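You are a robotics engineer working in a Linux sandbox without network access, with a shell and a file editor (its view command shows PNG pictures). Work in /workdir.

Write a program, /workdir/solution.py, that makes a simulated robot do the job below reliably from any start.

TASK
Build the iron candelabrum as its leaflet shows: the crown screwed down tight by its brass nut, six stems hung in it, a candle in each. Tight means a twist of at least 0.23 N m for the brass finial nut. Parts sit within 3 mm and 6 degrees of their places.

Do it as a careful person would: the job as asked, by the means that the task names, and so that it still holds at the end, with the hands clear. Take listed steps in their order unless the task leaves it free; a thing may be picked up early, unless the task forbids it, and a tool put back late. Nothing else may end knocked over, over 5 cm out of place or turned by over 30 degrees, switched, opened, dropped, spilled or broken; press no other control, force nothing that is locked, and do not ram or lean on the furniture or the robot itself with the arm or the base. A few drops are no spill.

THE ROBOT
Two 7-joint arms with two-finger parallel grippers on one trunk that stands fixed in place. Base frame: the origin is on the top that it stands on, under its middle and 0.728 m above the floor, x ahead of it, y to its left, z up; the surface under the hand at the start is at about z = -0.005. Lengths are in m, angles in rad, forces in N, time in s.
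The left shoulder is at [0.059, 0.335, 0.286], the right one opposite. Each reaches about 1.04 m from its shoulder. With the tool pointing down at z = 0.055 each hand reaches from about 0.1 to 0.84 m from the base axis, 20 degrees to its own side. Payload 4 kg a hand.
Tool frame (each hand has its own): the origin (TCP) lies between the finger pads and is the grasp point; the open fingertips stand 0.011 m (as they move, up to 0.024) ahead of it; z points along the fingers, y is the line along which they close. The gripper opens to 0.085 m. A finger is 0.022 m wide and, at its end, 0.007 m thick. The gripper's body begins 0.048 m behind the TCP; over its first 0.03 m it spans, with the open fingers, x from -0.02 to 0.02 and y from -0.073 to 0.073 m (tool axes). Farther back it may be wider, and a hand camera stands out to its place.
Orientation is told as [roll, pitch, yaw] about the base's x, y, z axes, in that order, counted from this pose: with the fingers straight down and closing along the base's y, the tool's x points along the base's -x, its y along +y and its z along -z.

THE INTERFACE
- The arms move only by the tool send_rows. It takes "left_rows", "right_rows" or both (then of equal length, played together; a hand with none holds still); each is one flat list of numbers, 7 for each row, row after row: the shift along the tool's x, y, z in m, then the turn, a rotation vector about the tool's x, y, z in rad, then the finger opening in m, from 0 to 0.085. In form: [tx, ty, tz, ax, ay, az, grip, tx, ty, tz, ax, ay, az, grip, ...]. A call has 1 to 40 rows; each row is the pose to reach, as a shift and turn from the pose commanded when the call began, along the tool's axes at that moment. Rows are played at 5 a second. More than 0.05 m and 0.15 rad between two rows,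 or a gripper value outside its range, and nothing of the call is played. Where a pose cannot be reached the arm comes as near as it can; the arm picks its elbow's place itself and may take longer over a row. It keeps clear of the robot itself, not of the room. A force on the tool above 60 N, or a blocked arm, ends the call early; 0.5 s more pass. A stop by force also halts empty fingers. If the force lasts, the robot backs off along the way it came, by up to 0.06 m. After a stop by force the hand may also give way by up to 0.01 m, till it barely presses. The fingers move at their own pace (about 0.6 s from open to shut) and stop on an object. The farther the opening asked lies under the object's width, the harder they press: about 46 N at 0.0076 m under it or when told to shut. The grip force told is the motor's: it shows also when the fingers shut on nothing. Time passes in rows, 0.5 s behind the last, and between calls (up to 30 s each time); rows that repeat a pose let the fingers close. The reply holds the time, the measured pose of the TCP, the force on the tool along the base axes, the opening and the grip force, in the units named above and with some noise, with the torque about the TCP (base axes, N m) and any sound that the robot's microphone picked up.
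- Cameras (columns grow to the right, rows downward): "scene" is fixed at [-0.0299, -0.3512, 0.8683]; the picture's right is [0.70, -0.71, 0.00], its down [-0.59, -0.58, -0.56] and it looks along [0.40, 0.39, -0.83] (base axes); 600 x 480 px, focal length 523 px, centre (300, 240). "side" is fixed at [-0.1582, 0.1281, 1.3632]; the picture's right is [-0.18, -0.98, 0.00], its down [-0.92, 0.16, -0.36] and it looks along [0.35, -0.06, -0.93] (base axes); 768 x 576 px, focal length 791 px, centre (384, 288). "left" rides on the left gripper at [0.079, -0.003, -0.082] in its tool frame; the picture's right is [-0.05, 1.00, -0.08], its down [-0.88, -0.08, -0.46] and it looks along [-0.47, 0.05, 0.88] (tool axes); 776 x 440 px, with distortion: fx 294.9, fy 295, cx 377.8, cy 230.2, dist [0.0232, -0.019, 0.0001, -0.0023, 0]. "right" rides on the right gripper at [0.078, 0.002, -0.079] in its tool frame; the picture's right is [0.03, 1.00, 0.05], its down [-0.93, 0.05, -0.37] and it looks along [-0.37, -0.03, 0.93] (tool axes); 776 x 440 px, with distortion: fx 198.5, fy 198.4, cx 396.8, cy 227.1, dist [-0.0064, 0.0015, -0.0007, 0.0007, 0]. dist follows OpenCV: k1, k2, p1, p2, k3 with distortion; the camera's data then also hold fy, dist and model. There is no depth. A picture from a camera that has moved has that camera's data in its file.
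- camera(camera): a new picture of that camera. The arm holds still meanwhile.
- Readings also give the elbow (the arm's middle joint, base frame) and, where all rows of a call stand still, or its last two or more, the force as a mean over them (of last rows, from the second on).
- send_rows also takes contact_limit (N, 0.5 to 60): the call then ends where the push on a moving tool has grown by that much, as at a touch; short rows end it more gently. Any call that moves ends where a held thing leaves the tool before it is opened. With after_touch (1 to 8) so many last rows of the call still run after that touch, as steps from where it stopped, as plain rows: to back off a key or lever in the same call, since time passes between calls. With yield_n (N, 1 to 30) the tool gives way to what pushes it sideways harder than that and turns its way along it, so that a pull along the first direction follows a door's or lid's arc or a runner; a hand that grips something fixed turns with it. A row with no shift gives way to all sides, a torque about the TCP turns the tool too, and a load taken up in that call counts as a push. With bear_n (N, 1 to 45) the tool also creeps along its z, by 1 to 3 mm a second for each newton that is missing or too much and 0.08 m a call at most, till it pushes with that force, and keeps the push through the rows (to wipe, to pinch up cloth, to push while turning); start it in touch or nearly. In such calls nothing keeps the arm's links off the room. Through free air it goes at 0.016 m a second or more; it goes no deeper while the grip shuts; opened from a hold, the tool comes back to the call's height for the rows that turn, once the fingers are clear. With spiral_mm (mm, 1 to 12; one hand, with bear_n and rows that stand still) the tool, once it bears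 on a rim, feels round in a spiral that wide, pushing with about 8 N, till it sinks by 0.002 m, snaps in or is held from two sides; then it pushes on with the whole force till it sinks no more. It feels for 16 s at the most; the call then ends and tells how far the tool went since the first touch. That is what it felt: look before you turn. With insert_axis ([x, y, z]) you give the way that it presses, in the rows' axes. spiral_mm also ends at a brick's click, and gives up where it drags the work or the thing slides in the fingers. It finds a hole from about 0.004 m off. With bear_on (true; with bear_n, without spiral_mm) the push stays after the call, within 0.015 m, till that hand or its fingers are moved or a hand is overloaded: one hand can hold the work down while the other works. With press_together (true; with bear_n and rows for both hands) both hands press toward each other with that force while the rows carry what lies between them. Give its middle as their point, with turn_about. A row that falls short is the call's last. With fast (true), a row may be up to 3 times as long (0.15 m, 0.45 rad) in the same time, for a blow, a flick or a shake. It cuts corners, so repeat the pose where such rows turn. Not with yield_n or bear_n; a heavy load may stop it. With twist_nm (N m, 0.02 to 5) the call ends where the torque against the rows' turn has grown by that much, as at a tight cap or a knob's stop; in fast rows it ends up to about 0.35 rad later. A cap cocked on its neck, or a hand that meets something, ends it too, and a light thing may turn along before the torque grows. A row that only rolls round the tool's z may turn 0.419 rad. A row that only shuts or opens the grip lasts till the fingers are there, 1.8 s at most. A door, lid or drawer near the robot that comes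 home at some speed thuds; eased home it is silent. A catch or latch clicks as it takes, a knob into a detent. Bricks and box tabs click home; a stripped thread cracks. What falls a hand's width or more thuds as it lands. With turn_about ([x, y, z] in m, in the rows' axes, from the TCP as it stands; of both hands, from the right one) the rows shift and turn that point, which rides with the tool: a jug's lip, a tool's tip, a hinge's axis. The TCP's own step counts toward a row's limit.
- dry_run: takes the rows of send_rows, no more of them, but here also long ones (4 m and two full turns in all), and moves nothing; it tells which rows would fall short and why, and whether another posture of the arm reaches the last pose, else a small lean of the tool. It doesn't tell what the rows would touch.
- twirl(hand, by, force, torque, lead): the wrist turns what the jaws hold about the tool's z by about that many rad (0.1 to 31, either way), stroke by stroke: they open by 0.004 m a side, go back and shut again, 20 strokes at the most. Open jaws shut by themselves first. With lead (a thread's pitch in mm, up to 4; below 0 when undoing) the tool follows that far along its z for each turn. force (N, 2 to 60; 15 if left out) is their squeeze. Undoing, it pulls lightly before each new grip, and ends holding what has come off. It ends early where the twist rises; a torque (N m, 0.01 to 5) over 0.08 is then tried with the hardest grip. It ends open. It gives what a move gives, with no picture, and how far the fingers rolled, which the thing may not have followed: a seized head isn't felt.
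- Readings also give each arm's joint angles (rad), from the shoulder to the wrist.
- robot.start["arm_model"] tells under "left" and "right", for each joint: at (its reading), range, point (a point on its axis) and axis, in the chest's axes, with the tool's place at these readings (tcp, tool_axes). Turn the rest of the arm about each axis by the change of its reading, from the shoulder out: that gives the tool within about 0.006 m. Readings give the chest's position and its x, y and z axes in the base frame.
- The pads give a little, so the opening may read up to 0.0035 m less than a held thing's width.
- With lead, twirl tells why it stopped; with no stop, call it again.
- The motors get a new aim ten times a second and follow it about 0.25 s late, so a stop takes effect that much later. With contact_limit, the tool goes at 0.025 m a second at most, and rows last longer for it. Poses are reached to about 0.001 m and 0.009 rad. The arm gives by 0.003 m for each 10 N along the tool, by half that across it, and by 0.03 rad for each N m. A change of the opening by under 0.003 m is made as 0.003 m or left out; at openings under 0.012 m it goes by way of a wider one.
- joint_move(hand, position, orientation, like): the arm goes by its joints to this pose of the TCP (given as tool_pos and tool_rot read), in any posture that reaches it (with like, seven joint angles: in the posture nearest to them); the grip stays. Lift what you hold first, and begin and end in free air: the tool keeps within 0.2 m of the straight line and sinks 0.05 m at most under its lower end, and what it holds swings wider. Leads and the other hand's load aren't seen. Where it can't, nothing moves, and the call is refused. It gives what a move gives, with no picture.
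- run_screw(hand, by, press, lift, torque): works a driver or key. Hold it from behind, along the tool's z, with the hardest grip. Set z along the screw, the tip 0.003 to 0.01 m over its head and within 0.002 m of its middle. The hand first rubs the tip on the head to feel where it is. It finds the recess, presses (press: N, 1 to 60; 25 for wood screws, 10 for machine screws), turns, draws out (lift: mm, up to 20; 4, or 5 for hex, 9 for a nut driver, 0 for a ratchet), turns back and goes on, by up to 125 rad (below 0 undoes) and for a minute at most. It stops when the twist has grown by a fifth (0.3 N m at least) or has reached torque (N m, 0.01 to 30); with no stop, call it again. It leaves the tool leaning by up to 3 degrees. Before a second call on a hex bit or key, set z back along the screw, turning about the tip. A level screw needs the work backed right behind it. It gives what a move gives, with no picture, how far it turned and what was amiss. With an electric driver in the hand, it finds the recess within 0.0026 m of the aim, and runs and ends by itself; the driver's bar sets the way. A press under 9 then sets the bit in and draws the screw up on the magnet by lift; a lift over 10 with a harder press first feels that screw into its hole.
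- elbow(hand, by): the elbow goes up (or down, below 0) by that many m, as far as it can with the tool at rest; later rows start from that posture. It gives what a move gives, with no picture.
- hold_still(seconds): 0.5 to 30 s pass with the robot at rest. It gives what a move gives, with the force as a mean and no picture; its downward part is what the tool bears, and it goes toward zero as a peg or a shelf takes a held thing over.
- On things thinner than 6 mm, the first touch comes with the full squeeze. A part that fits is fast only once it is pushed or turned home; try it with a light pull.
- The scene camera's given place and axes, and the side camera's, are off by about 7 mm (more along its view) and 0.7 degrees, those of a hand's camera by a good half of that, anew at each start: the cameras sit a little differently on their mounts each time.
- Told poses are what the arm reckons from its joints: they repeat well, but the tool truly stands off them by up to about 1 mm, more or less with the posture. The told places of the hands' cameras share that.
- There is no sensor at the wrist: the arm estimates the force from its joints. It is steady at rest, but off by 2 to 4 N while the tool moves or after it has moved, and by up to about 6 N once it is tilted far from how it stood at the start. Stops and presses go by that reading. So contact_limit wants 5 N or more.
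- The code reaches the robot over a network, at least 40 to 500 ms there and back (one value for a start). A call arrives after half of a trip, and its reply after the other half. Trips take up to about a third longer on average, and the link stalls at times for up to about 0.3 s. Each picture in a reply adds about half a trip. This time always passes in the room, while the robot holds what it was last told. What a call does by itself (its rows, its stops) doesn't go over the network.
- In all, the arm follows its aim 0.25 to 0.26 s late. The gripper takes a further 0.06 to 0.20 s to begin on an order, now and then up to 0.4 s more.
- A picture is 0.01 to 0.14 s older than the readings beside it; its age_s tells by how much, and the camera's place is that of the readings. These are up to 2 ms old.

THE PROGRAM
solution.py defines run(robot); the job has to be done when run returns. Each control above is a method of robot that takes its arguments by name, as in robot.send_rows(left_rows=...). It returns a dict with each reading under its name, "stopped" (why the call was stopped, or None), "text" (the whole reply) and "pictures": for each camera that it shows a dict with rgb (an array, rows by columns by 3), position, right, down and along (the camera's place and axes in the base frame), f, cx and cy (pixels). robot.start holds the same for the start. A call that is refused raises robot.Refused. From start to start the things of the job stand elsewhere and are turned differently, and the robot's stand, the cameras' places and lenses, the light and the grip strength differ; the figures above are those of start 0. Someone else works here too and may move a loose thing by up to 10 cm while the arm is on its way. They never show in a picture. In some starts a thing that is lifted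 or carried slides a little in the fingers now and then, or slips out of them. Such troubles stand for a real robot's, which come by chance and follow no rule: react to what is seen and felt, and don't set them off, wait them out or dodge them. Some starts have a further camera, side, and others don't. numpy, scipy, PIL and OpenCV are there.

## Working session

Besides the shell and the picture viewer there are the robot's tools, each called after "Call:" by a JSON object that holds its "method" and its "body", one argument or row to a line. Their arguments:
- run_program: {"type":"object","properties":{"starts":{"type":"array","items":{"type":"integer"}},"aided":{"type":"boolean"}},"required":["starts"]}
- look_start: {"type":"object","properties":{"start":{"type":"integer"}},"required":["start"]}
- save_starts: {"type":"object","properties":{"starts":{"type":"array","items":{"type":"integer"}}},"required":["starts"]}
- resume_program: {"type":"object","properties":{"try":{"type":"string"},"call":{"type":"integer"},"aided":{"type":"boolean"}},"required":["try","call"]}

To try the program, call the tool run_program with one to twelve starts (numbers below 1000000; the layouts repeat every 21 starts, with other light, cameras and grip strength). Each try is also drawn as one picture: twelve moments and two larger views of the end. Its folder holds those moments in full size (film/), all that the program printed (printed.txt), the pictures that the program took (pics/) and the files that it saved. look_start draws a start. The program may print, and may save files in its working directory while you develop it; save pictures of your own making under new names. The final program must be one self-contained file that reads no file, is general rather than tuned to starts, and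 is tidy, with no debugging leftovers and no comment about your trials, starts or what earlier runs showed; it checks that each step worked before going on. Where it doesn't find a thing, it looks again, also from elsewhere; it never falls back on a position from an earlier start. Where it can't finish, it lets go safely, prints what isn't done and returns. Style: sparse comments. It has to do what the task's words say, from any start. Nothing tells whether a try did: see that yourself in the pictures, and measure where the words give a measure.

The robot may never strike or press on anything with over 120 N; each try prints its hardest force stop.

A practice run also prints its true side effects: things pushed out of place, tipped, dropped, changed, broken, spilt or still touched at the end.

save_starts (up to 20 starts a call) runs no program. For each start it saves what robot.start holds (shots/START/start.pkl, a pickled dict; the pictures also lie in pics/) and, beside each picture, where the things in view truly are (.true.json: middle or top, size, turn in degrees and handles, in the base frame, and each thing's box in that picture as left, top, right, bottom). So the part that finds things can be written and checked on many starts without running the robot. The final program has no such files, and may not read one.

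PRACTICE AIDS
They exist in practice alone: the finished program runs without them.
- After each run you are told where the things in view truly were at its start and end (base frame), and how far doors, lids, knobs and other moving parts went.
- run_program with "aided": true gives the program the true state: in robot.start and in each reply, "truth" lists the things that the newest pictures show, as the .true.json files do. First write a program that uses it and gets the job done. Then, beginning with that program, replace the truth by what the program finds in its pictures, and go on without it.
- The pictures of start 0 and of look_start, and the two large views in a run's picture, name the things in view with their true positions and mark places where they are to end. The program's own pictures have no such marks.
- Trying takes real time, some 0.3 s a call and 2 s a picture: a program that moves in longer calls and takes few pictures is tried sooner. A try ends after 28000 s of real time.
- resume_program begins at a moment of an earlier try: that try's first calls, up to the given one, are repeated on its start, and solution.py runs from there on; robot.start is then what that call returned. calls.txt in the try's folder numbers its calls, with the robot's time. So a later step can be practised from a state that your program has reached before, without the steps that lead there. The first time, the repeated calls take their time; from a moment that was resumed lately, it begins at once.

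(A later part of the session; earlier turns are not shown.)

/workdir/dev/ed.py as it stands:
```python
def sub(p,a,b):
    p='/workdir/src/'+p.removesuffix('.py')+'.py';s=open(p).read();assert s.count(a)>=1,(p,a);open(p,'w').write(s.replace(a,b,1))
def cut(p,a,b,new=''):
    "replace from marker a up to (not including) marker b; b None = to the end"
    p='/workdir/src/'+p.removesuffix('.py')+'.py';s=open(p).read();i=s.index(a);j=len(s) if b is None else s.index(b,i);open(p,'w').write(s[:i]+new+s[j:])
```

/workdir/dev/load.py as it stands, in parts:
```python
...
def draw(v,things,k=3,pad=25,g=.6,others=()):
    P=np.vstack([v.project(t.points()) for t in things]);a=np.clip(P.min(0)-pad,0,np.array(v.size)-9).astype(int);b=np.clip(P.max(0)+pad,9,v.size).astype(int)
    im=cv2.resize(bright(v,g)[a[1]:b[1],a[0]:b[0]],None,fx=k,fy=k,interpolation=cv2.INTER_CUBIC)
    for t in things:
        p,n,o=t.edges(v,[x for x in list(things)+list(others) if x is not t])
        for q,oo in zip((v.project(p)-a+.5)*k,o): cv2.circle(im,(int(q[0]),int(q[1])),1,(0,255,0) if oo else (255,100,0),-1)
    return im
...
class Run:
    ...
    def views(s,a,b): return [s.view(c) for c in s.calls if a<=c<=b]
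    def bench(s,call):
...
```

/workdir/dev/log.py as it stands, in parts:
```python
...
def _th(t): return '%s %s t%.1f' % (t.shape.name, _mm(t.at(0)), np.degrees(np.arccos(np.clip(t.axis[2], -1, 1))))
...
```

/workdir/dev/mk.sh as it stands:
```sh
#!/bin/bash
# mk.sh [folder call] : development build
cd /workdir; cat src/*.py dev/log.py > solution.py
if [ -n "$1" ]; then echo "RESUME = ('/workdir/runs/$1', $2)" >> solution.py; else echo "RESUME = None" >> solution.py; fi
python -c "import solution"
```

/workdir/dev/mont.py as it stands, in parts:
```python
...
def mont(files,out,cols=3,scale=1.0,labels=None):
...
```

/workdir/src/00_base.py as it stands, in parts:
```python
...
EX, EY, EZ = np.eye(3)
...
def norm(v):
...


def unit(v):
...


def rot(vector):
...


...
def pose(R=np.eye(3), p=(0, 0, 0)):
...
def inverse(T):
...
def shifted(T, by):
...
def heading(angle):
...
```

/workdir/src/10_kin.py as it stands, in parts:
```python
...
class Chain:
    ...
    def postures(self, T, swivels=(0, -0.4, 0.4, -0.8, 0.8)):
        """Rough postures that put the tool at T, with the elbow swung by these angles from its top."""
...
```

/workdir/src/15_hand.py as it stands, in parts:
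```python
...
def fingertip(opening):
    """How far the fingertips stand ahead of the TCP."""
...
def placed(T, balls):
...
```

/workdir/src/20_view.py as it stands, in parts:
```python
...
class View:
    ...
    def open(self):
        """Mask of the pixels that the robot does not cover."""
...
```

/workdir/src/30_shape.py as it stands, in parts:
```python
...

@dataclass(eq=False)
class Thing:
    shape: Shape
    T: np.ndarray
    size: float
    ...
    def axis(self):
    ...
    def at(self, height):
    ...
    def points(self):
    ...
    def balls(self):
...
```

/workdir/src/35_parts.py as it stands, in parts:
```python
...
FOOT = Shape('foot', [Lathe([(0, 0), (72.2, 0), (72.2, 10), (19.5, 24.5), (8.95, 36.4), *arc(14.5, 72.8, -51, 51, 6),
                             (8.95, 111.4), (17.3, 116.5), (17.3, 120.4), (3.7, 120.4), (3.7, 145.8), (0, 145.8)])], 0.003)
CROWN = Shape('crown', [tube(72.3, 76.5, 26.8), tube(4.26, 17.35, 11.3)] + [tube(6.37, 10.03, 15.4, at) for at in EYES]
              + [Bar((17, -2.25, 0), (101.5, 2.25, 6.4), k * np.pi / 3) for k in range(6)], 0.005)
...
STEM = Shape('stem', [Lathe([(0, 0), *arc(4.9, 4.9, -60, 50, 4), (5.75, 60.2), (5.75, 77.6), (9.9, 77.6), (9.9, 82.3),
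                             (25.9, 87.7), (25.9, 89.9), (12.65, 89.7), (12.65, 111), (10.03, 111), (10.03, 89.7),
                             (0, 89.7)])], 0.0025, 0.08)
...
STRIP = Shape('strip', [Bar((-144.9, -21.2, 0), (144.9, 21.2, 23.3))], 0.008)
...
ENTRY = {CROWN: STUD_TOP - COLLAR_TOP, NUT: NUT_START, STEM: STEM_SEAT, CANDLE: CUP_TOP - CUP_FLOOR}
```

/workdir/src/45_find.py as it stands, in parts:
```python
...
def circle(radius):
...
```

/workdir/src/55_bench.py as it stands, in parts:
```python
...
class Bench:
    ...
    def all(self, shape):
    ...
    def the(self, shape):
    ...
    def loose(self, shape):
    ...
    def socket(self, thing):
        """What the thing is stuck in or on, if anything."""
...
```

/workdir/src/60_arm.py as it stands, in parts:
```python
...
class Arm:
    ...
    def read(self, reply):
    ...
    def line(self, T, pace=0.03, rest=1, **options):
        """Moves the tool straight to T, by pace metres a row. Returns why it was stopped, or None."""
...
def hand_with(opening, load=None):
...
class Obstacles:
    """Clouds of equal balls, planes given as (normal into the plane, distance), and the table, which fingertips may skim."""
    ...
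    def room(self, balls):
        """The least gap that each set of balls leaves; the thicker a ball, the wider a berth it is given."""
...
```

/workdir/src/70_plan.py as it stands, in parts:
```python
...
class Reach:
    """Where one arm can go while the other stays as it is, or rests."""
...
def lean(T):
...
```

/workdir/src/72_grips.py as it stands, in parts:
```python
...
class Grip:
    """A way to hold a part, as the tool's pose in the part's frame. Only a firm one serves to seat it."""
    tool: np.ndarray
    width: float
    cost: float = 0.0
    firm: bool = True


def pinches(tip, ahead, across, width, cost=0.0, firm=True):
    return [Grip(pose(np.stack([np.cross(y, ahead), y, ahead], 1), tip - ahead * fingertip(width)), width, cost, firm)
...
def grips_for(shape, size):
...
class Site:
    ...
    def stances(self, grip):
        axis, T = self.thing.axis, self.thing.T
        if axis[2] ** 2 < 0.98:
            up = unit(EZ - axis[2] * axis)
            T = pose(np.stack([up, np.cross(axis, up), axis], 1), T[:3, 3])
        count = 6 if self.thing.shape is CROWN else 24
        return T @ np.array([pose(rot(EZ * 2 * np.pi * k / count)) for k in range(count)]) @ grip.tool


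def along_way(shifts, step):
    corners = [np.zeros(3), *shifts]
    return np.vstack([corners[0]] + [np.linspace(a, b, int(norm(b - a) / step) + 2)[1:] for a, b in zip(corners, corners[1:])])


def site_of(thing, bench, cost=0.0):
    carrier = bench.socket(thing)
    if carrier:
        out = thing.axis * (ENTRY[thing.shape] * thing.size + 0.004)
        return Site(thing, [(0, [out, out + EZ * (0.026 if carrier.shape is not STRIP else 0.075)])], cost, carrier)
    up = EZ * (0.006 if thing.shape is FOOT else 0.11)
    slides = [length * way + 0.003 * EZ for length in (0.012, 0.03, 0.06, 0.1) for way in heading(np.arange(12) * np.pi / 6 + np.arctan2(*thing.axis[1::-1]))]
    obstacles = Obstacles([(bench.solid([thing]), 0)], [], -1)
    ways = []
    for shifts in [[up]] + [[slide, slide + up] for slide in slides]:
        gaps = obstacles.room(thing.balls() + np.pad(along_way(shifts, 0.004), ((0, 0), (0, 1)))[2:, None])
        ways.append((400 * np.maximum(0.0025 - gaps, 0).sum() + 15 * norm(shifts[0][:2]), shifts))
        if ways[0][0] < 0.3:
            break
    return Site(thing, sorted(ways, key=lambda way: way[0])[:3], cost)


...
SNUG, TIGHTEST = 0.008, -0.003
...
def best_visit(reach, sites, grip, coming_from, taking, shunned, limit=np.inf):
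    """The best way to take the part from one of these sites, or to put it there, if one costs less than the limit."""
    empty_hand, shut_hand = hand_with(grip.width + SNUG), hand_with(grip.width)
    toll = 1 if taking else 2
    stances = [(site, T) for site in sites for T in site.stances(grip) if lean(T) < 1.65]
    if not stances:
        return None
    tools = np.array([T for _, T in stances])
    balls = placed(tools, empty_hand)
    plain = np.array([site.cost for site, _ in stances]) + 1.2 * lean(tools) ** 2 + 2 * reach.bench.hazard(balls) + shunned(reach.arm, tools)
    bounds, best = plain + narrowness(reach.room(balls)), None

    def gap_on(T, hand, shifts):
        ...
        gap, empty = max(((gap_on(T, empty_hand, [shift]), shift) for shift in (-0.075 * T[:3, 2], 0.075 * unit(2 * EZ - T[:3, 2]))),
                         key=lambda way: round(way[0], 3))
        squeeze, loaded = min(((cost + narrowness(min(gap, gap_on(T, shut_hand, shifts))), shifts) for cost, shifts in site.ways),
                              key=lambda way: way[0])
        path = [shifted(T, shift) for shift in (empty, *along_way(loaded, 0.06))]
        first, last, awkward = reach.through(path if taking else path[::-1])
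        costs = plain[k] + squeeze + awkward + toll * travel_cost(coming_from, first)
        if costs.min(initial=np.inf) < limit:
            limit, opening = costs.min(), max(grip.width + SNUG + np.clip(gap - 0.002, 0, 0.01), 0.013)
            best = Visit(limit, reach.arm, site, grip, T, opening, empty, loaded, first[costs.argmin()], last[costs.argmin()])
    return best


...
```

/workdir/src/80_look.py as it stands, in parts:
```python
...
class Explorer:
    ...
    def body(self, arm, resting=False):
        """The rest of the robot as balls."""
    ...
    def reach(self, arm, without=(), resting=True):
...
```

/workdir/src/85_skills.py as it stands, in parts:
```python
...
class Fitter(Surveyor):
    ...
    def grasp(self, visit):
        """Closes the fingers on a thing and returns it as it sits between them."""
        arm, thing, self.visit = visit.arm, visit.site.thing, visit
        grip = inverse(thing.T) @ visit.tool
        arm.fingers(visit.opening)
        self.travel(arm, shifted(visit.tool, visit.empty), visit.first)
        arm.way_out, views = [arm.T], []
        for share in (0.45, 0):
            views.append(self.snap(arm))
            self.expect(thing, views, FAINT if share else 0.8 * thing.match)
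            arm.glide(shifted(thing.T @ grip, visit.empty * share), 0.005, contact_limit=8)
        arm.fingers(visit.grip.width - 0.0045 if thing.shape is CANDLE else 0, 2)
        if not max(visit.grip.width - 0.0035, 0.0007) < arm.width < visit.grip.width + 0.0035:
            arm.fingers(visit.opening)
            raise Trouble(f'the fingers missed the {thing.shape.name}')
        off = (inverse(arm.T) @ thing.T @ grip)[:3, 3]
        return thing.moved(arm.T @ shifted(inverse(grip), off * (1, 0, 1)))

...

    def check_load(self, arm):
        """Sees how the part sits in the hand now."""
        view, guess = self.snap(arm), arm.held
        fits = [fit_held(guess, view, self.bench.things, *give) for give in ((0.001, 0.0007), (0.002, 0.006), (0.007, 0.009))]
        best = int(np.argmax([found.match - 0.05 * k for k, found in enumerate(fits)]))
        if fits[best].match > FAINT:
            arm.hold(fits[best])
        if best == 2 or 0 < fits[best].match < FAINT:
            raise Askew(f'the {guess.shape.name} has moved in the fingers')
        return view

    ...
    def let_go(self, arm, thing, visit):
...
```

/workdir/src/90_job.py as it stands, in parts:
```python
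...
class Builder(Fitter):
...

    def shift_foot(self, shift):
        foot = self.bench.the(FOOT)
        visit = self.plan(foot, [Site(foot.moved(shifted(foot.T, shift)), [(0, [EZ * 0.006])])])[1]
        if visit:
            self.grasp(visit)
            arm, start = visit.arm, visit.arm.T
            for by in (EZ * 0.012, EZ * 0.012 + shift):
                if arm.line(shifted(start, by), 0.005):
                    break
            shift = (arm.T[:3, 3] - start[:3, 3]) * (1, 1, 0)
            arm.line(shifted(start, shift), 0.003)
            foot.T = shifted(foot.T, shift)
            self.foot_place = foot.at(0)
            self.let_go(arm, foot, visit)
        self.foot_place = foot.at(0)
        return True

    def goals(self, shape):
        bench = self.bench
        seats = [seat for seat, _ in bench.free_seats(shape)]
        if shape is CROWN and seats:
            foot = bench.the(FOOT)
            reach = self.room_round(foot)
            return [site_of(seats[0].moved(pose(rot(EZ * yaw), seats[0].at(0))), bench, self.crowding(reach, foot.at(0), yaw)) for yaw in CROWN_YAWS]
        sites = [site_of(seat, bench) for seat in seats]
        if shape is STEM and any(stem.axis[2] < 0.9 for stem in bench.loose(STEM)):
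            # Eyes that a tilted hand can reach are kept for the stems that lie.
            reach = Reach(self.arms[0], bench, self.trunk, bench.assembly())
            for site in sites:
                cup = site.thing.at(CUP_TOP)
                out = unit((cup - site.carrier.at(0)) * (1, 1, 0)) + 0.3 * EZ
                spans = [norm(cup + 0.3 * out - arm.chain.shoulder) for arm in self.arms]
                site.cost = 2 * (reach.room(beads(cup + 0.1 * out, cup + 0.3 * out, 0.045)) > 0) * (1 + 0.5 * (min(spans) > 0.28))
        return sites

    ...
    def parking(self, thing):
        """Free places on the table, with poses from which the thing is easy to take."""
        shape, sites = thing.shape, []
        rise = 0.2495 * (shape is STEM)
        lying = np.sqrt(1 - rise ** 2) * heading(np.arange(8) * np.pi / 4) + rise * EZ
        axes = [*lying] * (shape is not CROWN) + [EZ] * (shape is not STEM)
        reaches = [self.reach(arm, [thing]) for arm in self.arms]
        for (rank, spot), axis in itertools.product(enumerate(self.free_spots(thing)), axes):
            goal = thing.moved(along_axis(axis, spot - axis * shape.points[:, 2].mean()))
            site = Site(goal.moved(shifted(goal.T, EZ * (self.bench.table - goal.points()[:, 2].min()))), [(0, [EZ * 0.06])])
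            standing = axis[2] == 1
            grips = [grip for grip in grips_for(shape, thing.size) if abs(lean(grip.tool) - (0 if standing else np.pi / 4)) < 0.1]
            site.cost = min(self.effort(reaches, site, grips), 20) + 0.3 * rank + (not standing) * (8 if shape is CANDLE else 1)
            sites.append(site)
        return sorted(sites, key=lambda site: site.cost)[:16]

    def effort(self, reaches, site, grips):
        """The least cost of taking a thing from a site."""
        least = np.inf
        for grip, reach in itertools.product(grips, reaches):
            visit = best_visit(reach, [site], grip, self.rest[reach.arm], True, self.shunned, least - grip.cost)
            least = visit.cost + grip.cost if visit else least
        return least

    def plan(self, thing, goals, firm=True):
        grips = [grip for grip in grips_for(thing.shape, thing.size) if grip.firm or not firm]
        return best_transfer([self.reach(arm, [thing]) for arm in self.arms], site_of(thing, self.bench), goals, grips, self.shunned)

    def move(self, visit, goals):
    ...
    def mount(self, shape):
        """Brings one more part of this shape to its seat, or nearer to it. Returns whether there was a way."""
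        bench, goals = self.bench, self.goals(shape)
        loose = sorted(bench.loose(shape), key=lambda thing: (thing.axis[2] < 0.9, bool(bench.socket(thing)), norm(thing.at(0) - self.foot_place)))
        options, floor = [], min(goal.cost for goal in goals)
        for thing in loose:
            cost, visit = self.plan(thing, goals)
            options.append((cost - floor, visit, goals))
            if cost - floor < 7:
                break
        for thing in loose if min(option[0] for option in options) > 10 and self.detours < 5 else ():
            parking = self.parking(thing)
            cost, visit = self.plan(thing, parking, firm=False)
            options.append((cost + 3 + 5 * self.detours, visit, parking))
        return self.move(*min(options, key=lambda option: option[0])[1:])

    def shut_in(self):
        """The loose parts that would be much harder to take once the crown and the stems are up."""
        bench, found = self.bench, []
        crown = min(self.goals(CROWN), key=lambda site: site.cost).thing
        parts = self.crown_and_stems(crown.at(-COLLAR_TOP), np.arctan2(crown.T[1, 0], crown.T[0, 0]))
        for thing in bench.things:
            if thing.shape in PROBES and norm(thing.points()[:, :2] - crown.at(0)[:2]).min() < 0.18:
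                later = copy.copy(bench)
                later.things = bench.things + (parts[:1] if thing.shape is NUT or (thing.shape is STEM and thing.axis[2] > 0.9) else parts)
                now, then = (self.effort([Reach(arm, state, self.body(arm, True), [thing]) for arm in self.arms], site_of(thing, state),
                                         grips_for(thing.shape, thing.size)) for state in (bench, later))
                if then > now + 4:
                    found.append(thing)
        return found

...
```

View /workdir/runs/021_start18/film.png

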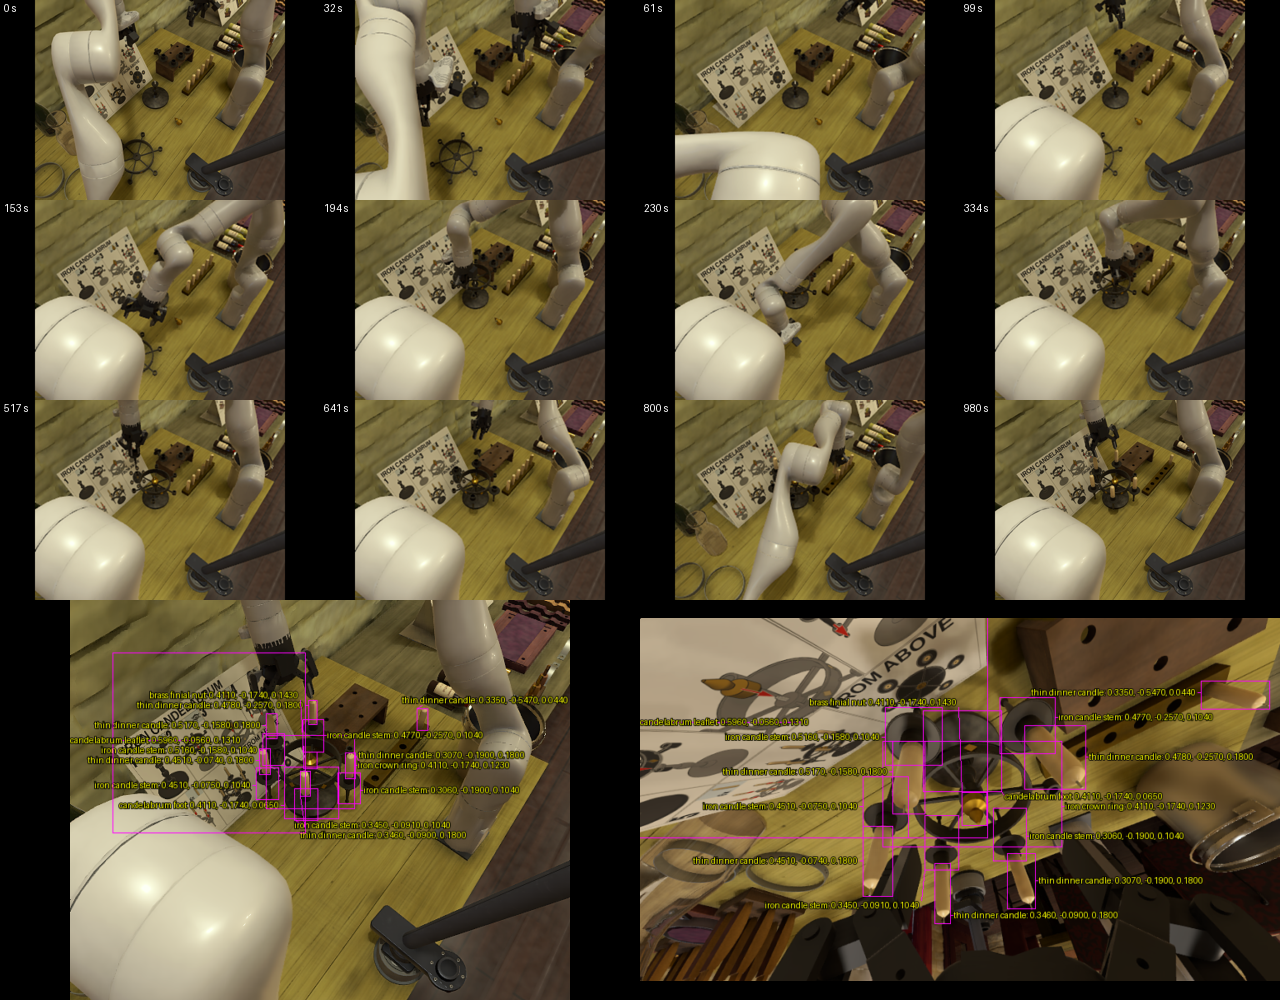

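```bash
cd /workdir && grep -n "" runs/021_start18/printed.txt | sed -n '/STEP at call 222/,/STEP at call 244/p' | cut -c1-170 | head -70
```

```text
261:STEP at call 222 t635 cpu63 [1, 1, 4, 0]
262: GRASP stem [542.7 -385.2 -3.0] t75.5 right cost 1.9 lean 31 w24/42 way [0.0 0.0 110.0]
263:    #223 send_ r t636 [477.6 -256.2 237.5] F [ 1. -1. -2.] w42.1
264:    #224 joint r t641 [638.7 -444.0 110.2] F [ 2. -0. -0.] w42.1
265:   see stem [542.8 -384.3 -2.9] t75.6 moved [0.2 0.9 0.1] m0.67 n1   TRUE [-1.4 -0.5 1.7] t76
266:    #226 send_ r t644 [637.9 -436.1 70.4] F [ 1. -2. -2.] w42.1 contact_limit=8
267:   see stem [542.8 -384.4 -2.9] t75.6 moved [-0.0 -0.1 -0.0] m0.67 n2   TRUE [-1.3 -0.3 1.7] t76
268:    #228 send_ r t646 [635.7 -429.9 37.2] F [ 1. -2.  0.] w42.1 contact_limit=8
269:    #229 send_ r t648 [635.9 -430.1 37.2] F [ 2. -1. -0.] w24.3
270:    #230 send_ r t654 [635.7 -429.7 147.1] F [ 2. -1. -3.] w24.3 contact_limit=15
271:    #231 joint r t655 [632.0 -391.9 184.2] F [ 2.  1. -1.] w0.0 !stopped (right hand): the held thing left the tool
272:the stem slipped out of the right hand
273:    #232 send_ r t657 [632.0 -394.0 182.7] F [ 4. -3. -0.] w85.3
274:    #233 joint r t660 [626.7 -354.2 259.0] F [ 2. -1. -0.] w85.3
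275:    #234 joint r t662 [646.0 -316.5 258.3] F [ 2. -3.  0.] w85.3
276:    #236 joint r t664 [622.6 -323.1 320.2] F [ 2. -2. -0.] w85.3
277:    #237 joint r t666 [589.8 -329.7 258.9] F [ 1. -2.  0.] w85.3
278:    #239 joint r t671 [506.0 -490.3 208.6] F [-0. -4. -3.] w85.3
279:    #241 joint r t677 [598.7 -534.5 219.6] F [ 1. -3. -4.] w85.3
280:    #243 joint r t680 [640.8 -463.7 259.9] F [ 3. -1.  0.] w85.3
281:   see rack [480.5 -409.8 -5.8] t0.0 moved [-0.2 0.0 -0.5] m0.67 n5  
282:   see stem [599.2 -428.0 -2.9] t75.9 moved [-0.2 -0.5 -1.2] m0.57 n5   TRUE [-1.2 0.4 2.0] t76
283:   see stem [477.5 -257.0 49.1] t0.4 moved [-0.8 -0.4 -1.3] m0.61 n4   TRUE [0.2 -0.1 1.9] t0
284: FOUND 
285:     stem [654.3 -270.2 -3.7] t75.6 m0.46 missing [] hints []
286:STEP at call 244 t680 cpu68 [1, 1, 4, 0]
```

```bash
cd /workdir && cat > /tmp/t18.py <<'E'
exec(open('/workdir/dev/load.py').read())
R=Run('021_start18'); b=R.bench(244)
st=[t for t in b.all(STEM) if t.at(0)[0]>.64 and t.axis[2]<.5][0]
print(st.at(0),st.at(.111),b.wall)
ims=[draw(v,[st],2,90) for v in R.views(234,244)]
# top map
im=np.full((500,500,3),255,np.uint8)
def px(p): return (int(250-(p[1]+.3)*1000),int(250-(p[0]-.62)*1000))
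for p in b.clutter[np.argsort(b.clutter[:,2])]: cv2.circle(im,px(p),1,(int(np.clip(255-p[2]*900,0,255)),0,int(np.clip(p[2]*900,0,255))),-1)
for t in b.things:
    for p in t.points()[::3]: cv2.circle(im,px(p),1,(0,150,0),-1)
n,d=b.wall; t=np.cross(EZ,n); cv2.line(im,px(n*d-t),px(n*d+t),(0,0,0))
mont(ims+[im],'/workdir/v/a.png',3)
E
python /tmp/t18.py; cat dev/mont.py
```

```text
[ 0.6543 -0.2702 -0.0037] [ 0.7563 -0.2812  0.0227] (array([0.9945, 0.1045, 0.    ]), np.float64(0.7300000000000003))
import sys,cv2,numpy as np
def mont(files,out,cols=3,scale=1.0,labels=None):
    ims=[cv2.imread(f) if isinstance(f,str) else f for f in files]
    ims=[cv2.resize(i,None,fx=scale,fy=scale,interpolation=cv2.INTER_AREA if scale<1 else cv2.INTER_CUBIC) for i in ims]
    h=max(i.shape[0] for i in ims);w=max(i.shape[1] for i in ims)
    rows=(len(ims)+cols-1)//cols
    M=np.zeros((rows*h,cols*w,3),np.uint8)
    for k,i in enumerate(ims):
        y,x=k//cols*h,k%cols*w
        M[y:y+i.shape[0],x:x+i.shape[1]]=i
        lab=labels[k] if labels else (files[k].replace('/workdir/','').replace('pics/','') if isinstance(files[k],str) else str(k))
        cv2.putText(M,lab,(x+3,y+14),cv2.FONT_HERSHEY_SIMPLEX,0.5,(0,255,0),1)
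    cv2.imwrite(out,M)
if __name__=='__main__':
    mont(sys.argv[4:],sys.argv[1],int(sys.argv[2]),float(sys.argv[3]))
```

View /workdir/v/a.png

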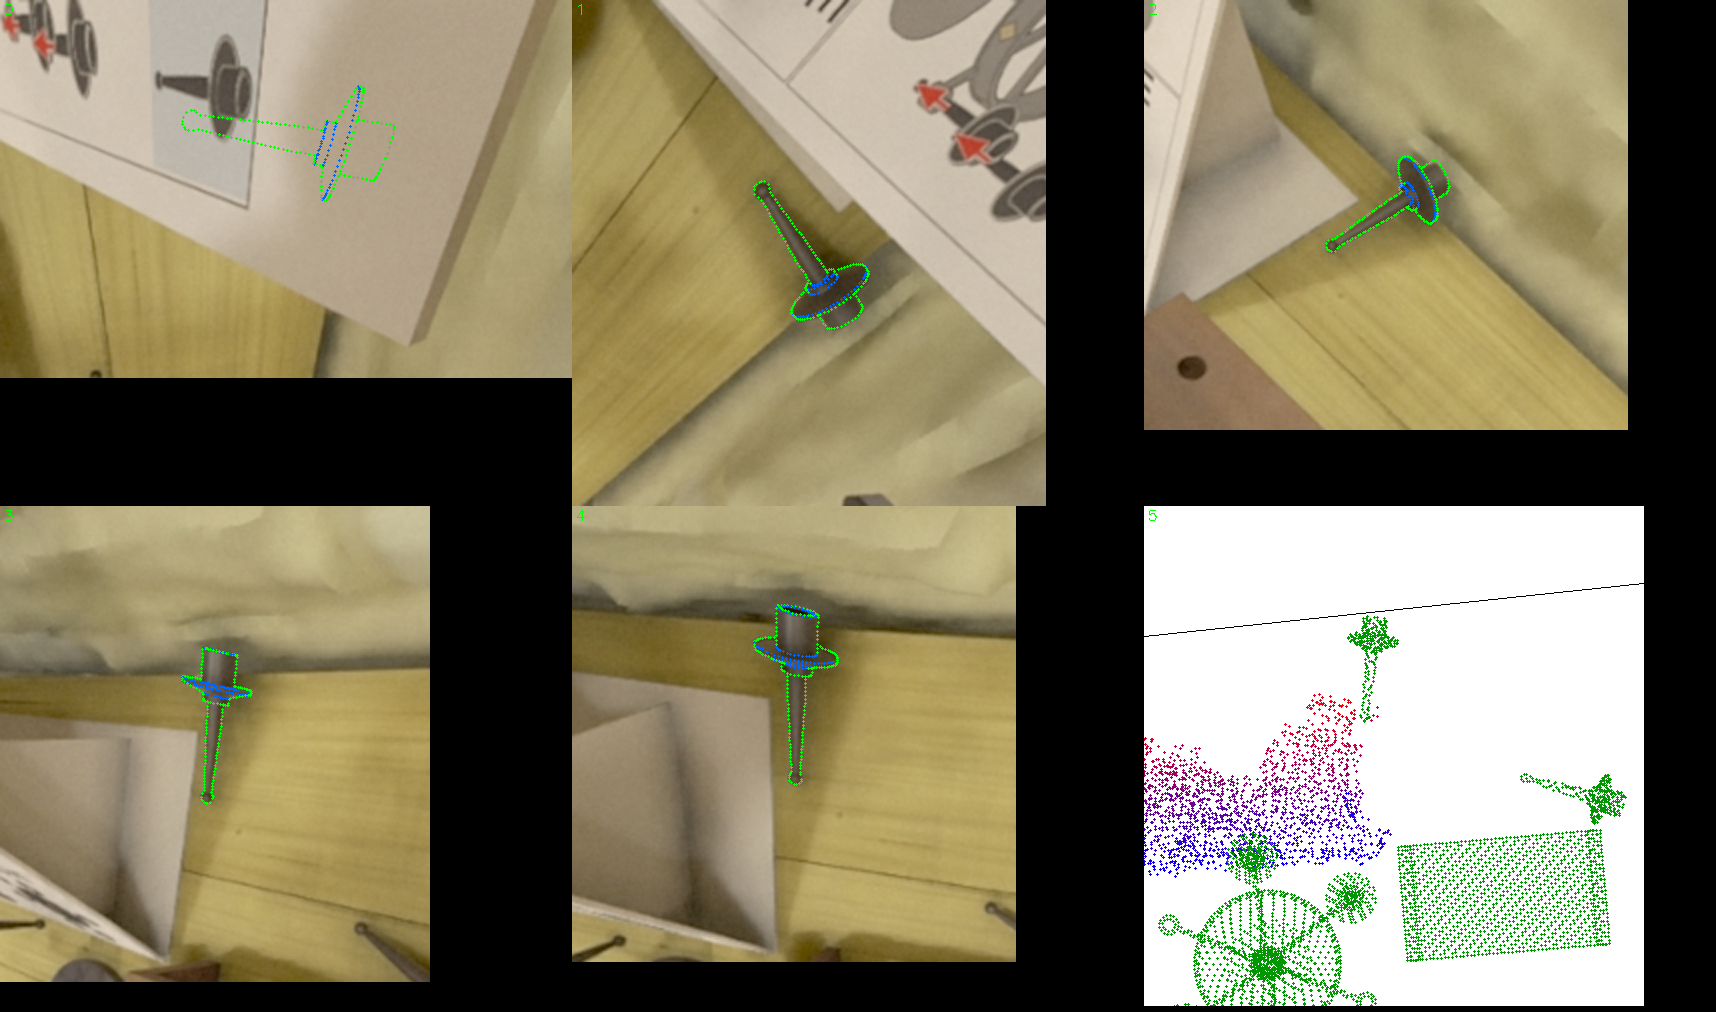

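```bash
cd /workdir && cat > /tmp/pre18.py <<'E'
b=B.bench
st=[t for t in b.loose(STEM)]
print([S._th(t) for t in st])
st=st[-1]
site=site_of(st,b); print(site.ways)
for a in B.arms:
  re_=B.reach(a,[st])
  for g in grips_for(STEM,st.size):
    T=np.array([T for T in site.stances(g) if lean(T)<1.65])
    if not len(T): continue
    gap=re_.room(placed(T,hand_with(g.width+SNUG))); k=gap.argmax()
    if gap[k]>-.012:
      v=best_visit(re_,[site],g,a.q,True,B.shunned)
      print(a.name,'w%.0f'%(g.width*1e3),np.round(g.tool[:3,3]*1e3),'lean%d gap %.0f'%(np.degrees(lean(T[k])),gap[k]*1e3),'n',(gap>-.003).sum(),len(re_.postures(T[k])[0]),v and round(v.cost,1))
pk=B.parking(st); print([round(p.cost,1) for p in pk]); print(B.plan(st,pk,False)[0])
sys.exit()
E
PRE="$(cat /tmp/pre18.py)" python dev/mock.py 021_start18 262 2>&1 | head -50
```

```text
['stem [654.3 -270.2 -3.7] t75.6']
[(np.float64(0.0), [array([0.  , 0.  , 0.11])])]
left w24 [ 17.   0. 100.] lean46 gap -11 n 0 0 None
left w10 [21.  0. 60.] lean43 gap -4 n 0 0 None
left w10 [18.  0. 54.] lean32 gap -11 n 0 0 None
left w10 [21.  0. 45.] lean37 gap -11 n 0 0 None
left w10 [21.  0. 45.] lean45 gap -11 n 0 0 None
right w24 [ 17.   0. 100.] lean46 gap -11 n 0 12 None
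right w10 [21.  0. 60.] lean43 gap -4 n 0 9 None
right w10 [18.  0. 54.] lean32 gap -11 n 0 14 None
right w10 [21.  0. 45.] lean37 gap -11 n 0 18 None
right w10 [21.  0. 45.] lean45 gap -11 n 0 16 None
[np.float64(3.5), np.float64(3.5), np.float64(3.6), np.float64(3.7), np.float64(3.7), np.float64(3.8), np.float64(3.8), np.float64(3.9), np.float64(4.0), np.float64(4.0), np.float64(4.1), np.float64(4.1), np.float64(4.1), np.float64(4.2), np.float64(4.2), np.float64(4.3)]
inf
```

```bash
cd /workdir && ls runs | tail -24; cat > dev/t_map.py <<'E'
"t_map.py run call : top map round the loose lying parts"
exec(open('/workdir/dev/load.py').read())
R=Run(sys.argv[1]); call=int(sys.argv[2]); b=R.bench(call)
im=np.full((900,1300,3),255,np.uint8)
def px(p): return (int(650-p[1]*1000),int(800-p[0]*1000))
for p in b.clutter[np.argsort(b.clutter[:,2])]: cv2.circle(im,px(p),1,(int(np.clip(255-p[2]*900,0,255)),0,int(np.clip(p[2]*900,0,255))),-1)
for t in b.things:
    for p in t.points()[::2]: cv2.circle(im,px(p),1,(0,150,0) if t.axis[2]>.9 else (0,0,0),-1)
if b.wall: n,d=b.wall; t=np.cross(EZ,n); cv2.line(im,px(n*d-t),px(n*d+t),(0,0,0))
for y in(-.33,0,.33): cv2.circle(im,px((.06*(y!=0),y)),50,(0,0,0))
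cv2.imwrite('/workdir/v/a.png',cv2.resize(im,None,fx=.7,fy=.7,interpolation=cv2.INTER_AREA))
E
R=$(ls -d runs/*_start14 | tail -1); grep STEP $R/printed.txt | tail -12; python dev/t_map.py $(basename $R) 9999
```

```text
016_start4
016_start5
016_start6
016_start7
016_start8
017_start14
017_start2
017_start3
017_start4
017_start5
017_start6
017_start7
017_start8
018_start8
019_start8
020_start8
021_start10
021_start11
021_start12
021_start13
021_start15
021_start16
021_start17
021_start18
STEP at call 136 t445 cpu44 [1, 1, 2, 0]
STEP at call 154 t478 cpu46 [1, 1, 3, 0]
STEP at call 173 t513 cpu49 [1, 1, 4, 0]
STEP at call 210 t588 cpu65 [1, 1, 4, 0]
STEP at call 233 t647 cpu67 [1, 1, 5, 0]
STEP at call 256 t692 cpu72 [1, 1, 5, 1]
STEP at call 275 t727 cpu77 [1, 1, 5, 2]
STEP at call 296 t768 cpu81 [1, 1, 5, 3]
STEP at call 316 t805 cpu86 [1, 1, 5, 4]
STEP at call 338 t855 cpu91 [1, 1, 5, 4]
STEP at call 352 t884 cpu92 [1, 1, 5, 5]
STEP at call 364 t919 cpu99 [1, 1, 5, 5]
```

View /workdir/v/a.png

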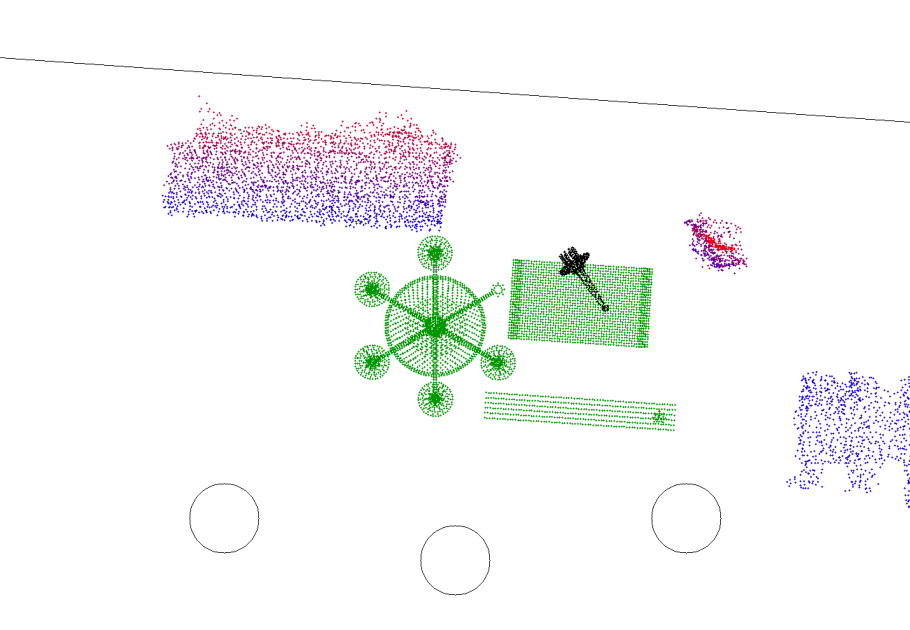

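```bash
cd /workdir && for f in runs/01[2-9]*/printed.txt runs/02*/printed.txt; do grep -B1 "slipped out\|moved in the fingers" $f | grep -v "^--" | cut -c1-90 | paste - - | sed "s|^|$(basename $(dirname $f)) |" | head -4; done | cut -c1-170 | head -40
```

```text
015_start14     #94 joint r t222 [341.6 316.3 171.1] F [-1. -2.  4.] w0.0 !heard: thud !stopped (right	the nut slipped out of the right hand
017_start14  INSERT candle [282.4 118.1 130.8] t0.3 left cost 1.0 lean 0 w18/36 way [-0.1 0.1 23.9]	the candle has moved in the fingers
021_start15  INSERT stem [142.2 221.9 46.3] t0.0 left cost 3.4 lean 49 w24/40 way [-0.0 0.0 78.5]	the stem has moved in the fingers
021_start18     #56 send_ r t136 [316.3 148.3 61.6] F [ 3. -1.  0.] w0.0 contact_limit=15 !stopped in 	the crown slipped out of the right hand
021_start18     #231 joint r t655 [632.0 -391.9 184.2] F [ 2.  1. -1.] w0.0 !stopped (right hand): the	the stem slipped out of the right hand
```

```bash
cd /workdir && cat src/00_base.py | sed -n 1,111p
```

```text
"""Builds the iron candelabrum: crown, brass nut, six stems, six candles."""
import copy
import functools
import itertools
from dataclasses import dataclass

import cv2
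import numpy as np
from scipy import fft, ndimage, optimize, spatial
from scipy.sparse import csgraph
from scipy.spatial.transform import Rotation

EX, EY, EZ = np.eye(3)
TOOL_DOWN = np.diag([-1.0, 1.0, -1.0])
WIDE = 0.085


# ---------------------------------------------------------------- geometry

def norm(v):
    return np.linalg.norm(v, axis=-1)


def unit(v):
    v = np.asarray(v, float)
    return v / np.maximum(norm(v), 1e-12)[..., None]


def rot(vector):
    return cv2.Rodrigues(np.asarray(vector, float))[0]


def rotvec(R):
    return Rotation.from_matrix(R).as_rotvec()


def pose(R=np.eye(3), p=(0, 0, 0)):
    T = np.eye(4)
    T[:3, :3], T[:3, 3] = R, p
    return T


def inverse(T):
    return np.linalg.inv(T)


def carry(T, points):
    return np.asarray(points) @ T[:3, :3].T + T[:3, 3]


def shifted(T, by):
    return pose(T[:3, :3], T[:3, 3] + by)


def turned(T, vector, about):
    R = rot(vector)
    return pose(R @ T[:3, :3], about + R @ (T[:3, 3] - about))


def between(A, B, share):
    turn = rotvec(A[:3, :3].T @ B[:3, :3])
    return pose(A[:3, :3] @ rot(turn * share), A[:3, 3] + share * (B[:3, 3] - A[:3, 3]))


def apart(A, B):
    return norm(A[:3, 3] - B[:3, 3]), norm(rotvec(A[:3, :3].T @ B[:3, :3]))


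def heading(angle):
    return np.stack([np.cos(angle), np.sin(angle), np.zeros_like(angle)], -1)


def wrap(angle):
    return (angle + np.pi) % (2 * np.pi) - np.pi


def angle_of(a, b):
    return float(np.arccos(np.clip(unit(a) @ unit(b), -1, 1)))


def swing(a, b):
    """Rotation vector of the shortest turn that takes direction a to b."""
    normal = np.cross(a, b)
    if norm(normal) < 1e-9:
        normal = np.cross(a, EX if abs(a[0]) < 0.9 else EY)
    return unit(normal) * angle_of(a, b)


def along_axis(axis, p):
    return pose(rot(swing(EZ, unit(axis))), p)


def voxels(points, size):
    cells = np.floor(points / size).astype(np.int64) + 2 ** 15
    return points[np.unique(cells @ (2 ** 32, 2 ** 16, 1), return_index=True)[1]]


def tool_down(p, yaw):
    return pose(rot(EZ * yaw) @ TOOL_DOWN, p)


def from_readings(position, angles):
    return pose(Rotation.from_euler('xyz', angles).as_matrix() @ TOOL_DOWN, position)


def as_angles(T):
    R = T[:3, :3] @ TOOL_DOWN
    return [float(np.arctan2(R[2, 1], R[2, 2])), float(-np.arcsin(np.clip(R[2, 0], -1, 1))),
            float(np.arctan2(R[1, 0], R[0, 0]))]
```

```bash
cd /workdir && python - <<'E'
exec(open('dev/ed.py').read())
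sub('72_grips','''    cost: float = 0.0
    firm: bool = True

''','''    cost: float = 0.0
    firm: bool = True
    play: float = 0.0

''')
sub('72_grips','''@dataclass(eq=False)
class Site:''','''def level_frame(thing):
    """The frame of a round thing, with x upward if it lies."""
    axis = thing.axis
    up = unit(EZ - axis[2] * axis)
    return pose(np.stack([up, np.cross(axis, up), axis], 1), thing.at(0)) if axis[2] ** 2 < 0.98 else thing.T


def odd_grips(thing, room, rng):
    """The roomiest of many shallow, slanting and skewed pinches: good enough to drag a part out of a corner."""
    points, radii = thing.points(), norm(thing.shape.points[:, :2]) * thing.size
    low, high = np.array([(0.002, thing.shape.points[:, 2].max()), (-3, 3), (-3, 3), (-0.45, 0.45), (-0.008, 0.008), (0.001, 0.006), (-1, 1)]).T

    def rate(numbers):
        height, x, y, skew, aside, past, side = numbers
        ahead = unit((x, y, -1))
        across = rot(ahead * skew) @ unit(np.cross(thing.axis, ahead)) * (1 if side > 0 else -1)
        R = np.stack([np.cross(across, ahead), across, ahead], 1)
        local = (points - thing.at(height)) @ R - (aside, 0, past)
        inside = (abs(local[:, 0]) < 0.009) & (abs(local[:, 2] + 0.018) < 0.018)
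        span = 2 * abs(local[(abs(local[:, 0]) < 0.013) & (local[:, 2] < 0.002), 1]).max(initial=0)
        width = 2 * radii[inside].max(initial=0)
        grip = Grip(pose(R, thing.at(height) + R @ (aside, 0, past - fingertip(width))), width, 0, False, max(span - width - 0.003, 0))
        gap = room(placed(grip.tool, hand_with(width + grip.play + SNUG))) if 0.008 < width < min(0.034, span + 0.002) else -1
        grip.tool, grip.cost = inverse(level_frame(thing)) @ grip.tool, 6 * abs(skew) + 150 * abs(aside) + 300 * (0.006 - past)
        return grip.cost - 600 * min(gap, 0.006), numbers, grip

    found = []
    for best in sorted(map(rate, rng.triangular(low, (low + high) / 2, high, (1500, 7))), key=lambda rated: rated[0])[:16]:
        for spread in np.linspace(0.12, 0.02, 100):
            best = min(best, rate(np.clip(rng.normal(best[1], spread * (high - low)), low, high)), key=lambda rated: rated[0])
        found.append(best[2])
    return found


@dataclass(eq=False)
class Site:''')
cut('72_grips','''        axis, T = self.thing.axis, self.thing.T
''','''

def along_way''','''        count = 6 if self.thing.shape is CROWN else 24
        return level_frame(self.thing) @ np.array([pose(rot(EZ * 2 * np.pi * k / count)) for k in range(count)]) @ grip.tool
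''')
cut('72_grips','def site_of','''

@dataclass(eq=False)
class Visit''','''def slides(thing, lengths):
    return [length * way + 0.003 * EZ for length in lengths for way in heading(np.arange(12) * np.pi / 6 + np.arctan2(*thing.axis[1::-1]))]


def scraping(thing, room, shifts):
    gaps = room(thing.balls() + np.pad(along_way(shifts, 0.004), ((0, 0), (0, 1)))[2:, None])
    return 400 * np.maximum(0.0025 - gaps, 0).sum() + 15 * norm(shifts[0][:2])


def site_of(thing, bench, cost=0.0):
    carrier = bench.socket(thing)
    if carrier:
        out = thing.axis * (ENTRY[thing.shape] * thing.size + 0.004)
        return Site(thing, [(0, [out, out + EZ * (0.026 if carrier.shape is not STRIP else 0.075)])], cost, carrier)
    room, ways = Obstacles([(bench.solid([thing]), 0)], [], -1).room, []
    for shifts in [[0.11 * EZ]] + [[slide, slide + 0.11 * EZ] for slide in slides(thing, (0.012, 0.03, 0.06, 0.1))]:
        ways.append((scraping(thing, room, shifts), shifts))
        if ways[0][0] < 0.3:
            break
    return Site(thing, sorted(ways, key=lambda way: way[0])[:3], cost)


def corner_of(thing, bench):
    """The site of a part, with the ways along the table that would bring it into the open."""
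    solid = bench.solid([thing])
    room, plan_view = Obstacles([(solid, 0)], [], -1).room, spatial.cKDTree(solid[:, :2])

    def crowded(shift):
        points = thing.balls()[:, :3] + shift
        free = np.minimum(plan_view.query(points[:, :2])[0], bench.wall[1] - 0.06 - points @ bench.wall[0] if bench.wall else 1)
        return 200 * np.maximum(0.05 - free, 0).mean()

    ways = [(scraping(thing, room, [slide]) + crowded(slide), [slide]) for slide in slides(thing, (0.025, 0.05, 0.08, 0.12))
            if crowded(slide) < crowded(0) - 0.5]
    return Site(thing, sorted(ways, key=lambda way: way[0])[:12])
''')
sub('72_grips','hand_with(grip.width + SNUG), hand_with(grip.width)','hand_with(grip.width + grip.play + SNUG), hand_with(grip.width)')
sub('72_grips','max(grip.width + SNUG + np.clip','max(grip.width + grip.play + SNUG + np.clip')
sub('72_grips','for T in site.stances(grip) if lean(T) < 1.65]','for T in site.stances(grip) if site.ways and lean(T) < 1.65]')
sub('85_skills','< arm.width < visit.grip.width + 0.0035:','< arm.width < visit.grip.width + visit.grip.play + 0.0035:')
sub('85_skills','''    def check_load(self, arm):''','''    def shove(self, visit):
        """Moves a thing a short way, just above the table."""
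        arm, thing = visit.arm, visit.site.thing
        self.grasp(visit)
        start = arm.T
        for shift in visit.loaded:
            if arm.line(shifted(start, shift), 0.005, contact_limit=30 if thing.shape is FOOT else 12):
                break
        shift = (arm.T[:3, 3] - start[:3, 3]) * (1, 1, 0)
        arm.line(shifted(start, shift), 0.003)
        thing.T = shifted(thing.T, shift)
        self.let_go(arm, thing, visit)

    def check_load(self, arm):''')
cut('90_job','    def shift_foot','    def goals','''    def nudge(self, site, grips):
        """Shoves a thing along one of the site's ways. Returns whether a hand could."""
        visit = self.easiest([self.reach(arm, [site.thing]) for arm in self.arms], site, grips)[1]
        if visit:
            self.shove(visit)
        return bool(visit)

    def shift_foot(self, shift):
        foot = self.bench.the(FOOT)
        self.nudge(Site(foot, [(0, [EZ * 0.012, EZ * 0.012 + shift])]), grips_for(FOOT, foot.size))
        self.foot_place = foot.at(0)
        return True

    def drag_out(self, thing):
        self.detours += 1
        room = Reach(self.arms[0], self.bench, self.trunk, [thing]).room
        return self.nudge(corner_of(thing, self.bench), odd_grips(thing, room, self.rng))

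''')
cut('90_job','    def effort','    def plan','''    def easiest(self, reaches, site, grips):
        """The cheapest way to take a thing from a site: the cost and the visit."""
        least, best = np.inf, None
        for grip, reach in itertools.product(grips, reaches):
            if visit := best_visit(reach, [site], grip, self.rest[reach.arm], True, self.shunned, least - grip.cost):
                least, best = visit.cost + grip.cost, visit
        return least, best

''')
sub('90_job','self.effort(reaches, site, grips)','self.easiest(reaches, site, grips)[0]')
sub('90_job','''self.effort([Reach(arm, state, self.body(arm, True), [thing]) for arm in self.arms], site_of(thing, state),
                                         grips_for(thing.shape, thing.size)) for''','''self.easiest([Reach(arm, state, self.body(arm, True), [thing]) for arm in self.arms], site_of(thing, state),
                                          grips_for(thing.shape, thing.size))[0] for''')
sub('90_job','''        return self.move(*min(options, key=lambda option: option[0])[1:])
''','''        return (self.move(*min(options, key=lambda option: option[0])[1:])
                or any(self.drag_out(thing) for thing in loose if abs(thing.axis[2]) < 0.7 and self.detours < 8))
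''')
E
dev/mk.sh; for a in "021_start18 262" "017_start14 233"; do timeout 280 python dev/mock.py $a 2>&1 | grep -v "inserted\|^STEP" | cut -c1-120 | head -22 | grep -v "#.*joint"; done
```

```text
 GRASP stem [654.3 -270.2 -3.7] t75.6 right cost 19.5 lean 40 w11/24 way [-47.2 -64.6 3.0]
 GRASP stem [607.1 -334.8 -3.7] t75.6 right cost 2.5 lean 20 w10/28 way [0.0 0.0 110.0]
 LAY stem [393.2 20.0 -1.9] t75.6 right cost 5.4 lean 16 w10/28 way [0.0 0.0 60.0]
 GRASP stem [393.2 20.0 -1.9] t75.6 right cost 0.9 lean 30 w24/42 way [0.0 0.0 110.0]
 INSERT stem [372.3 -271.8 50.4] t0.0 right cost 6.4 lean 44 w24/42 way [-0.0 0.0 78.1]
 GRASP candle [316.0 -317.0 0.1] t0.7 right cost 3.5 lean 0 w18/32 way [0.2 -0.2 24.3]
 INSERT candle [372.3 -271.8 136.0] t0.0 right cost 0.3 lean 0 w18/36 way [-0.0 -0.0 24.3]
 GRASP candle [320.2 -363.3 -0.0] t0.2 right cost 1.7 lean 14 w18/33 way [-0.0 -0.1 24.3]
 INSERT candle [306.8 -188.5 136.1] t0.4 right cost 0.7 lean 15 w18/36 way [0.2 -0.0 24.3]
 GRASP candle [324.2 -409.5 -0.2] t0.3 right cost 1.5 lean 14 w18/36 way [-0.1 -0.1 24.3]
 INSERT candle [476.8 -256.3 134.8] t0.4 right cost 0.8 lean 15 w18/36 way [0.1 0.1 24.3]
 GRASP candle [327.9 -455.3 -0.1] t0.1 right cost 1.8 lean 0 w18/36 way [-0.0 0.0 24.3]
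 INSERT candle [516.4 -157.5 136.1] t0.5 right cost 1.0 lean 0 w18/36 way [0.2 -0.1 24.3]
 GRASP candle [332.3 -501.3 0.1] t0.3 right cost 1.3 lean 0 w18/36 way [-0.1 0.0 24.3]
 INSERT candle [346.0 -90.4 136.1] t0.3 right cost 1.1 lean 0 w18/36 way [0.1 -0.1 24.3]
 GRASP candle [335.3 -547.6 0.1] t0.3 right cost 0.7 lean 0 w18/36 way [0.0 0.1 24.3]
 INSERT candle [449.6 -74.1 135.7] t0.6 right cost 1.2 lean 0 w18/36 way [-0.2 0.2 24.3]
 REVIEW
UNDONE [] t319 cpu21
 GRASP nut [333.5 27.7 116.5] t0.0 right cost 3.1 lean 0 w29/41 way [-0.0 0.0 9.4]
 ROUTE left legs 2 len 1.7 hazard 4.5/4.5/0.0 gap 27/27/30 cpu 1.4
 GRASP candle [218.0 -66.2 -0.7] t0.3 left cost 2.4 lean 0 w18/34 way [-0.1 -0.1 23.9]
 INSERT candle [282.2 -62.0 130.8] t0.5 left cost 0.3 lean 0 w18/36 way [0.1 -0.2 23.9]
 GRASP candle [214.8 -111.4 -1.8] t0.1 left cost 1.0 lean 0 w18/36 way [0.0 0.0 23.9]
 INSERT candle [230.2 28.2 130.7] t0.4 left cost 0.4 lean 0 w18/36 way [-0.1 0.1 23.9]
 GRASP candle [211.9 -156.3 -1.9] t0.3 left cost 0.7 lean 0 w18/36 way [-0.1 -0.1 23.9]
 INSERT candle [438.0 28.5 130.9] t0.1 left cost 0.5 lean 0 w18/36 way [0.0 0.0 23.9]
 GRASP candle [209.1 -201.0 -2.0] t0.4 left cost 0.6 lean 0 w18/36 way [-0.1 -0.1 23.9]
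 INSERT candle [282.4 118.1 130.8] t0.3 left cost 0.8 lean 0 w18/36 way [-0.1 0.1 23.9]
 GRASP candle [206.8 -246.7 -1.5] t0.9 left cost 0.9 lean 0 w18/36 way [-0.4 0.1 23.9]
 INSERT candle [385.9 117.8 131.1] t0.5 left cost 0.9 lean 0 w18/36 way [-0.1 0.2 23.9]
 REVIEW
UNDONE ['1 x stem not in place', '1 x candle not in place'] t941 cpu51
```

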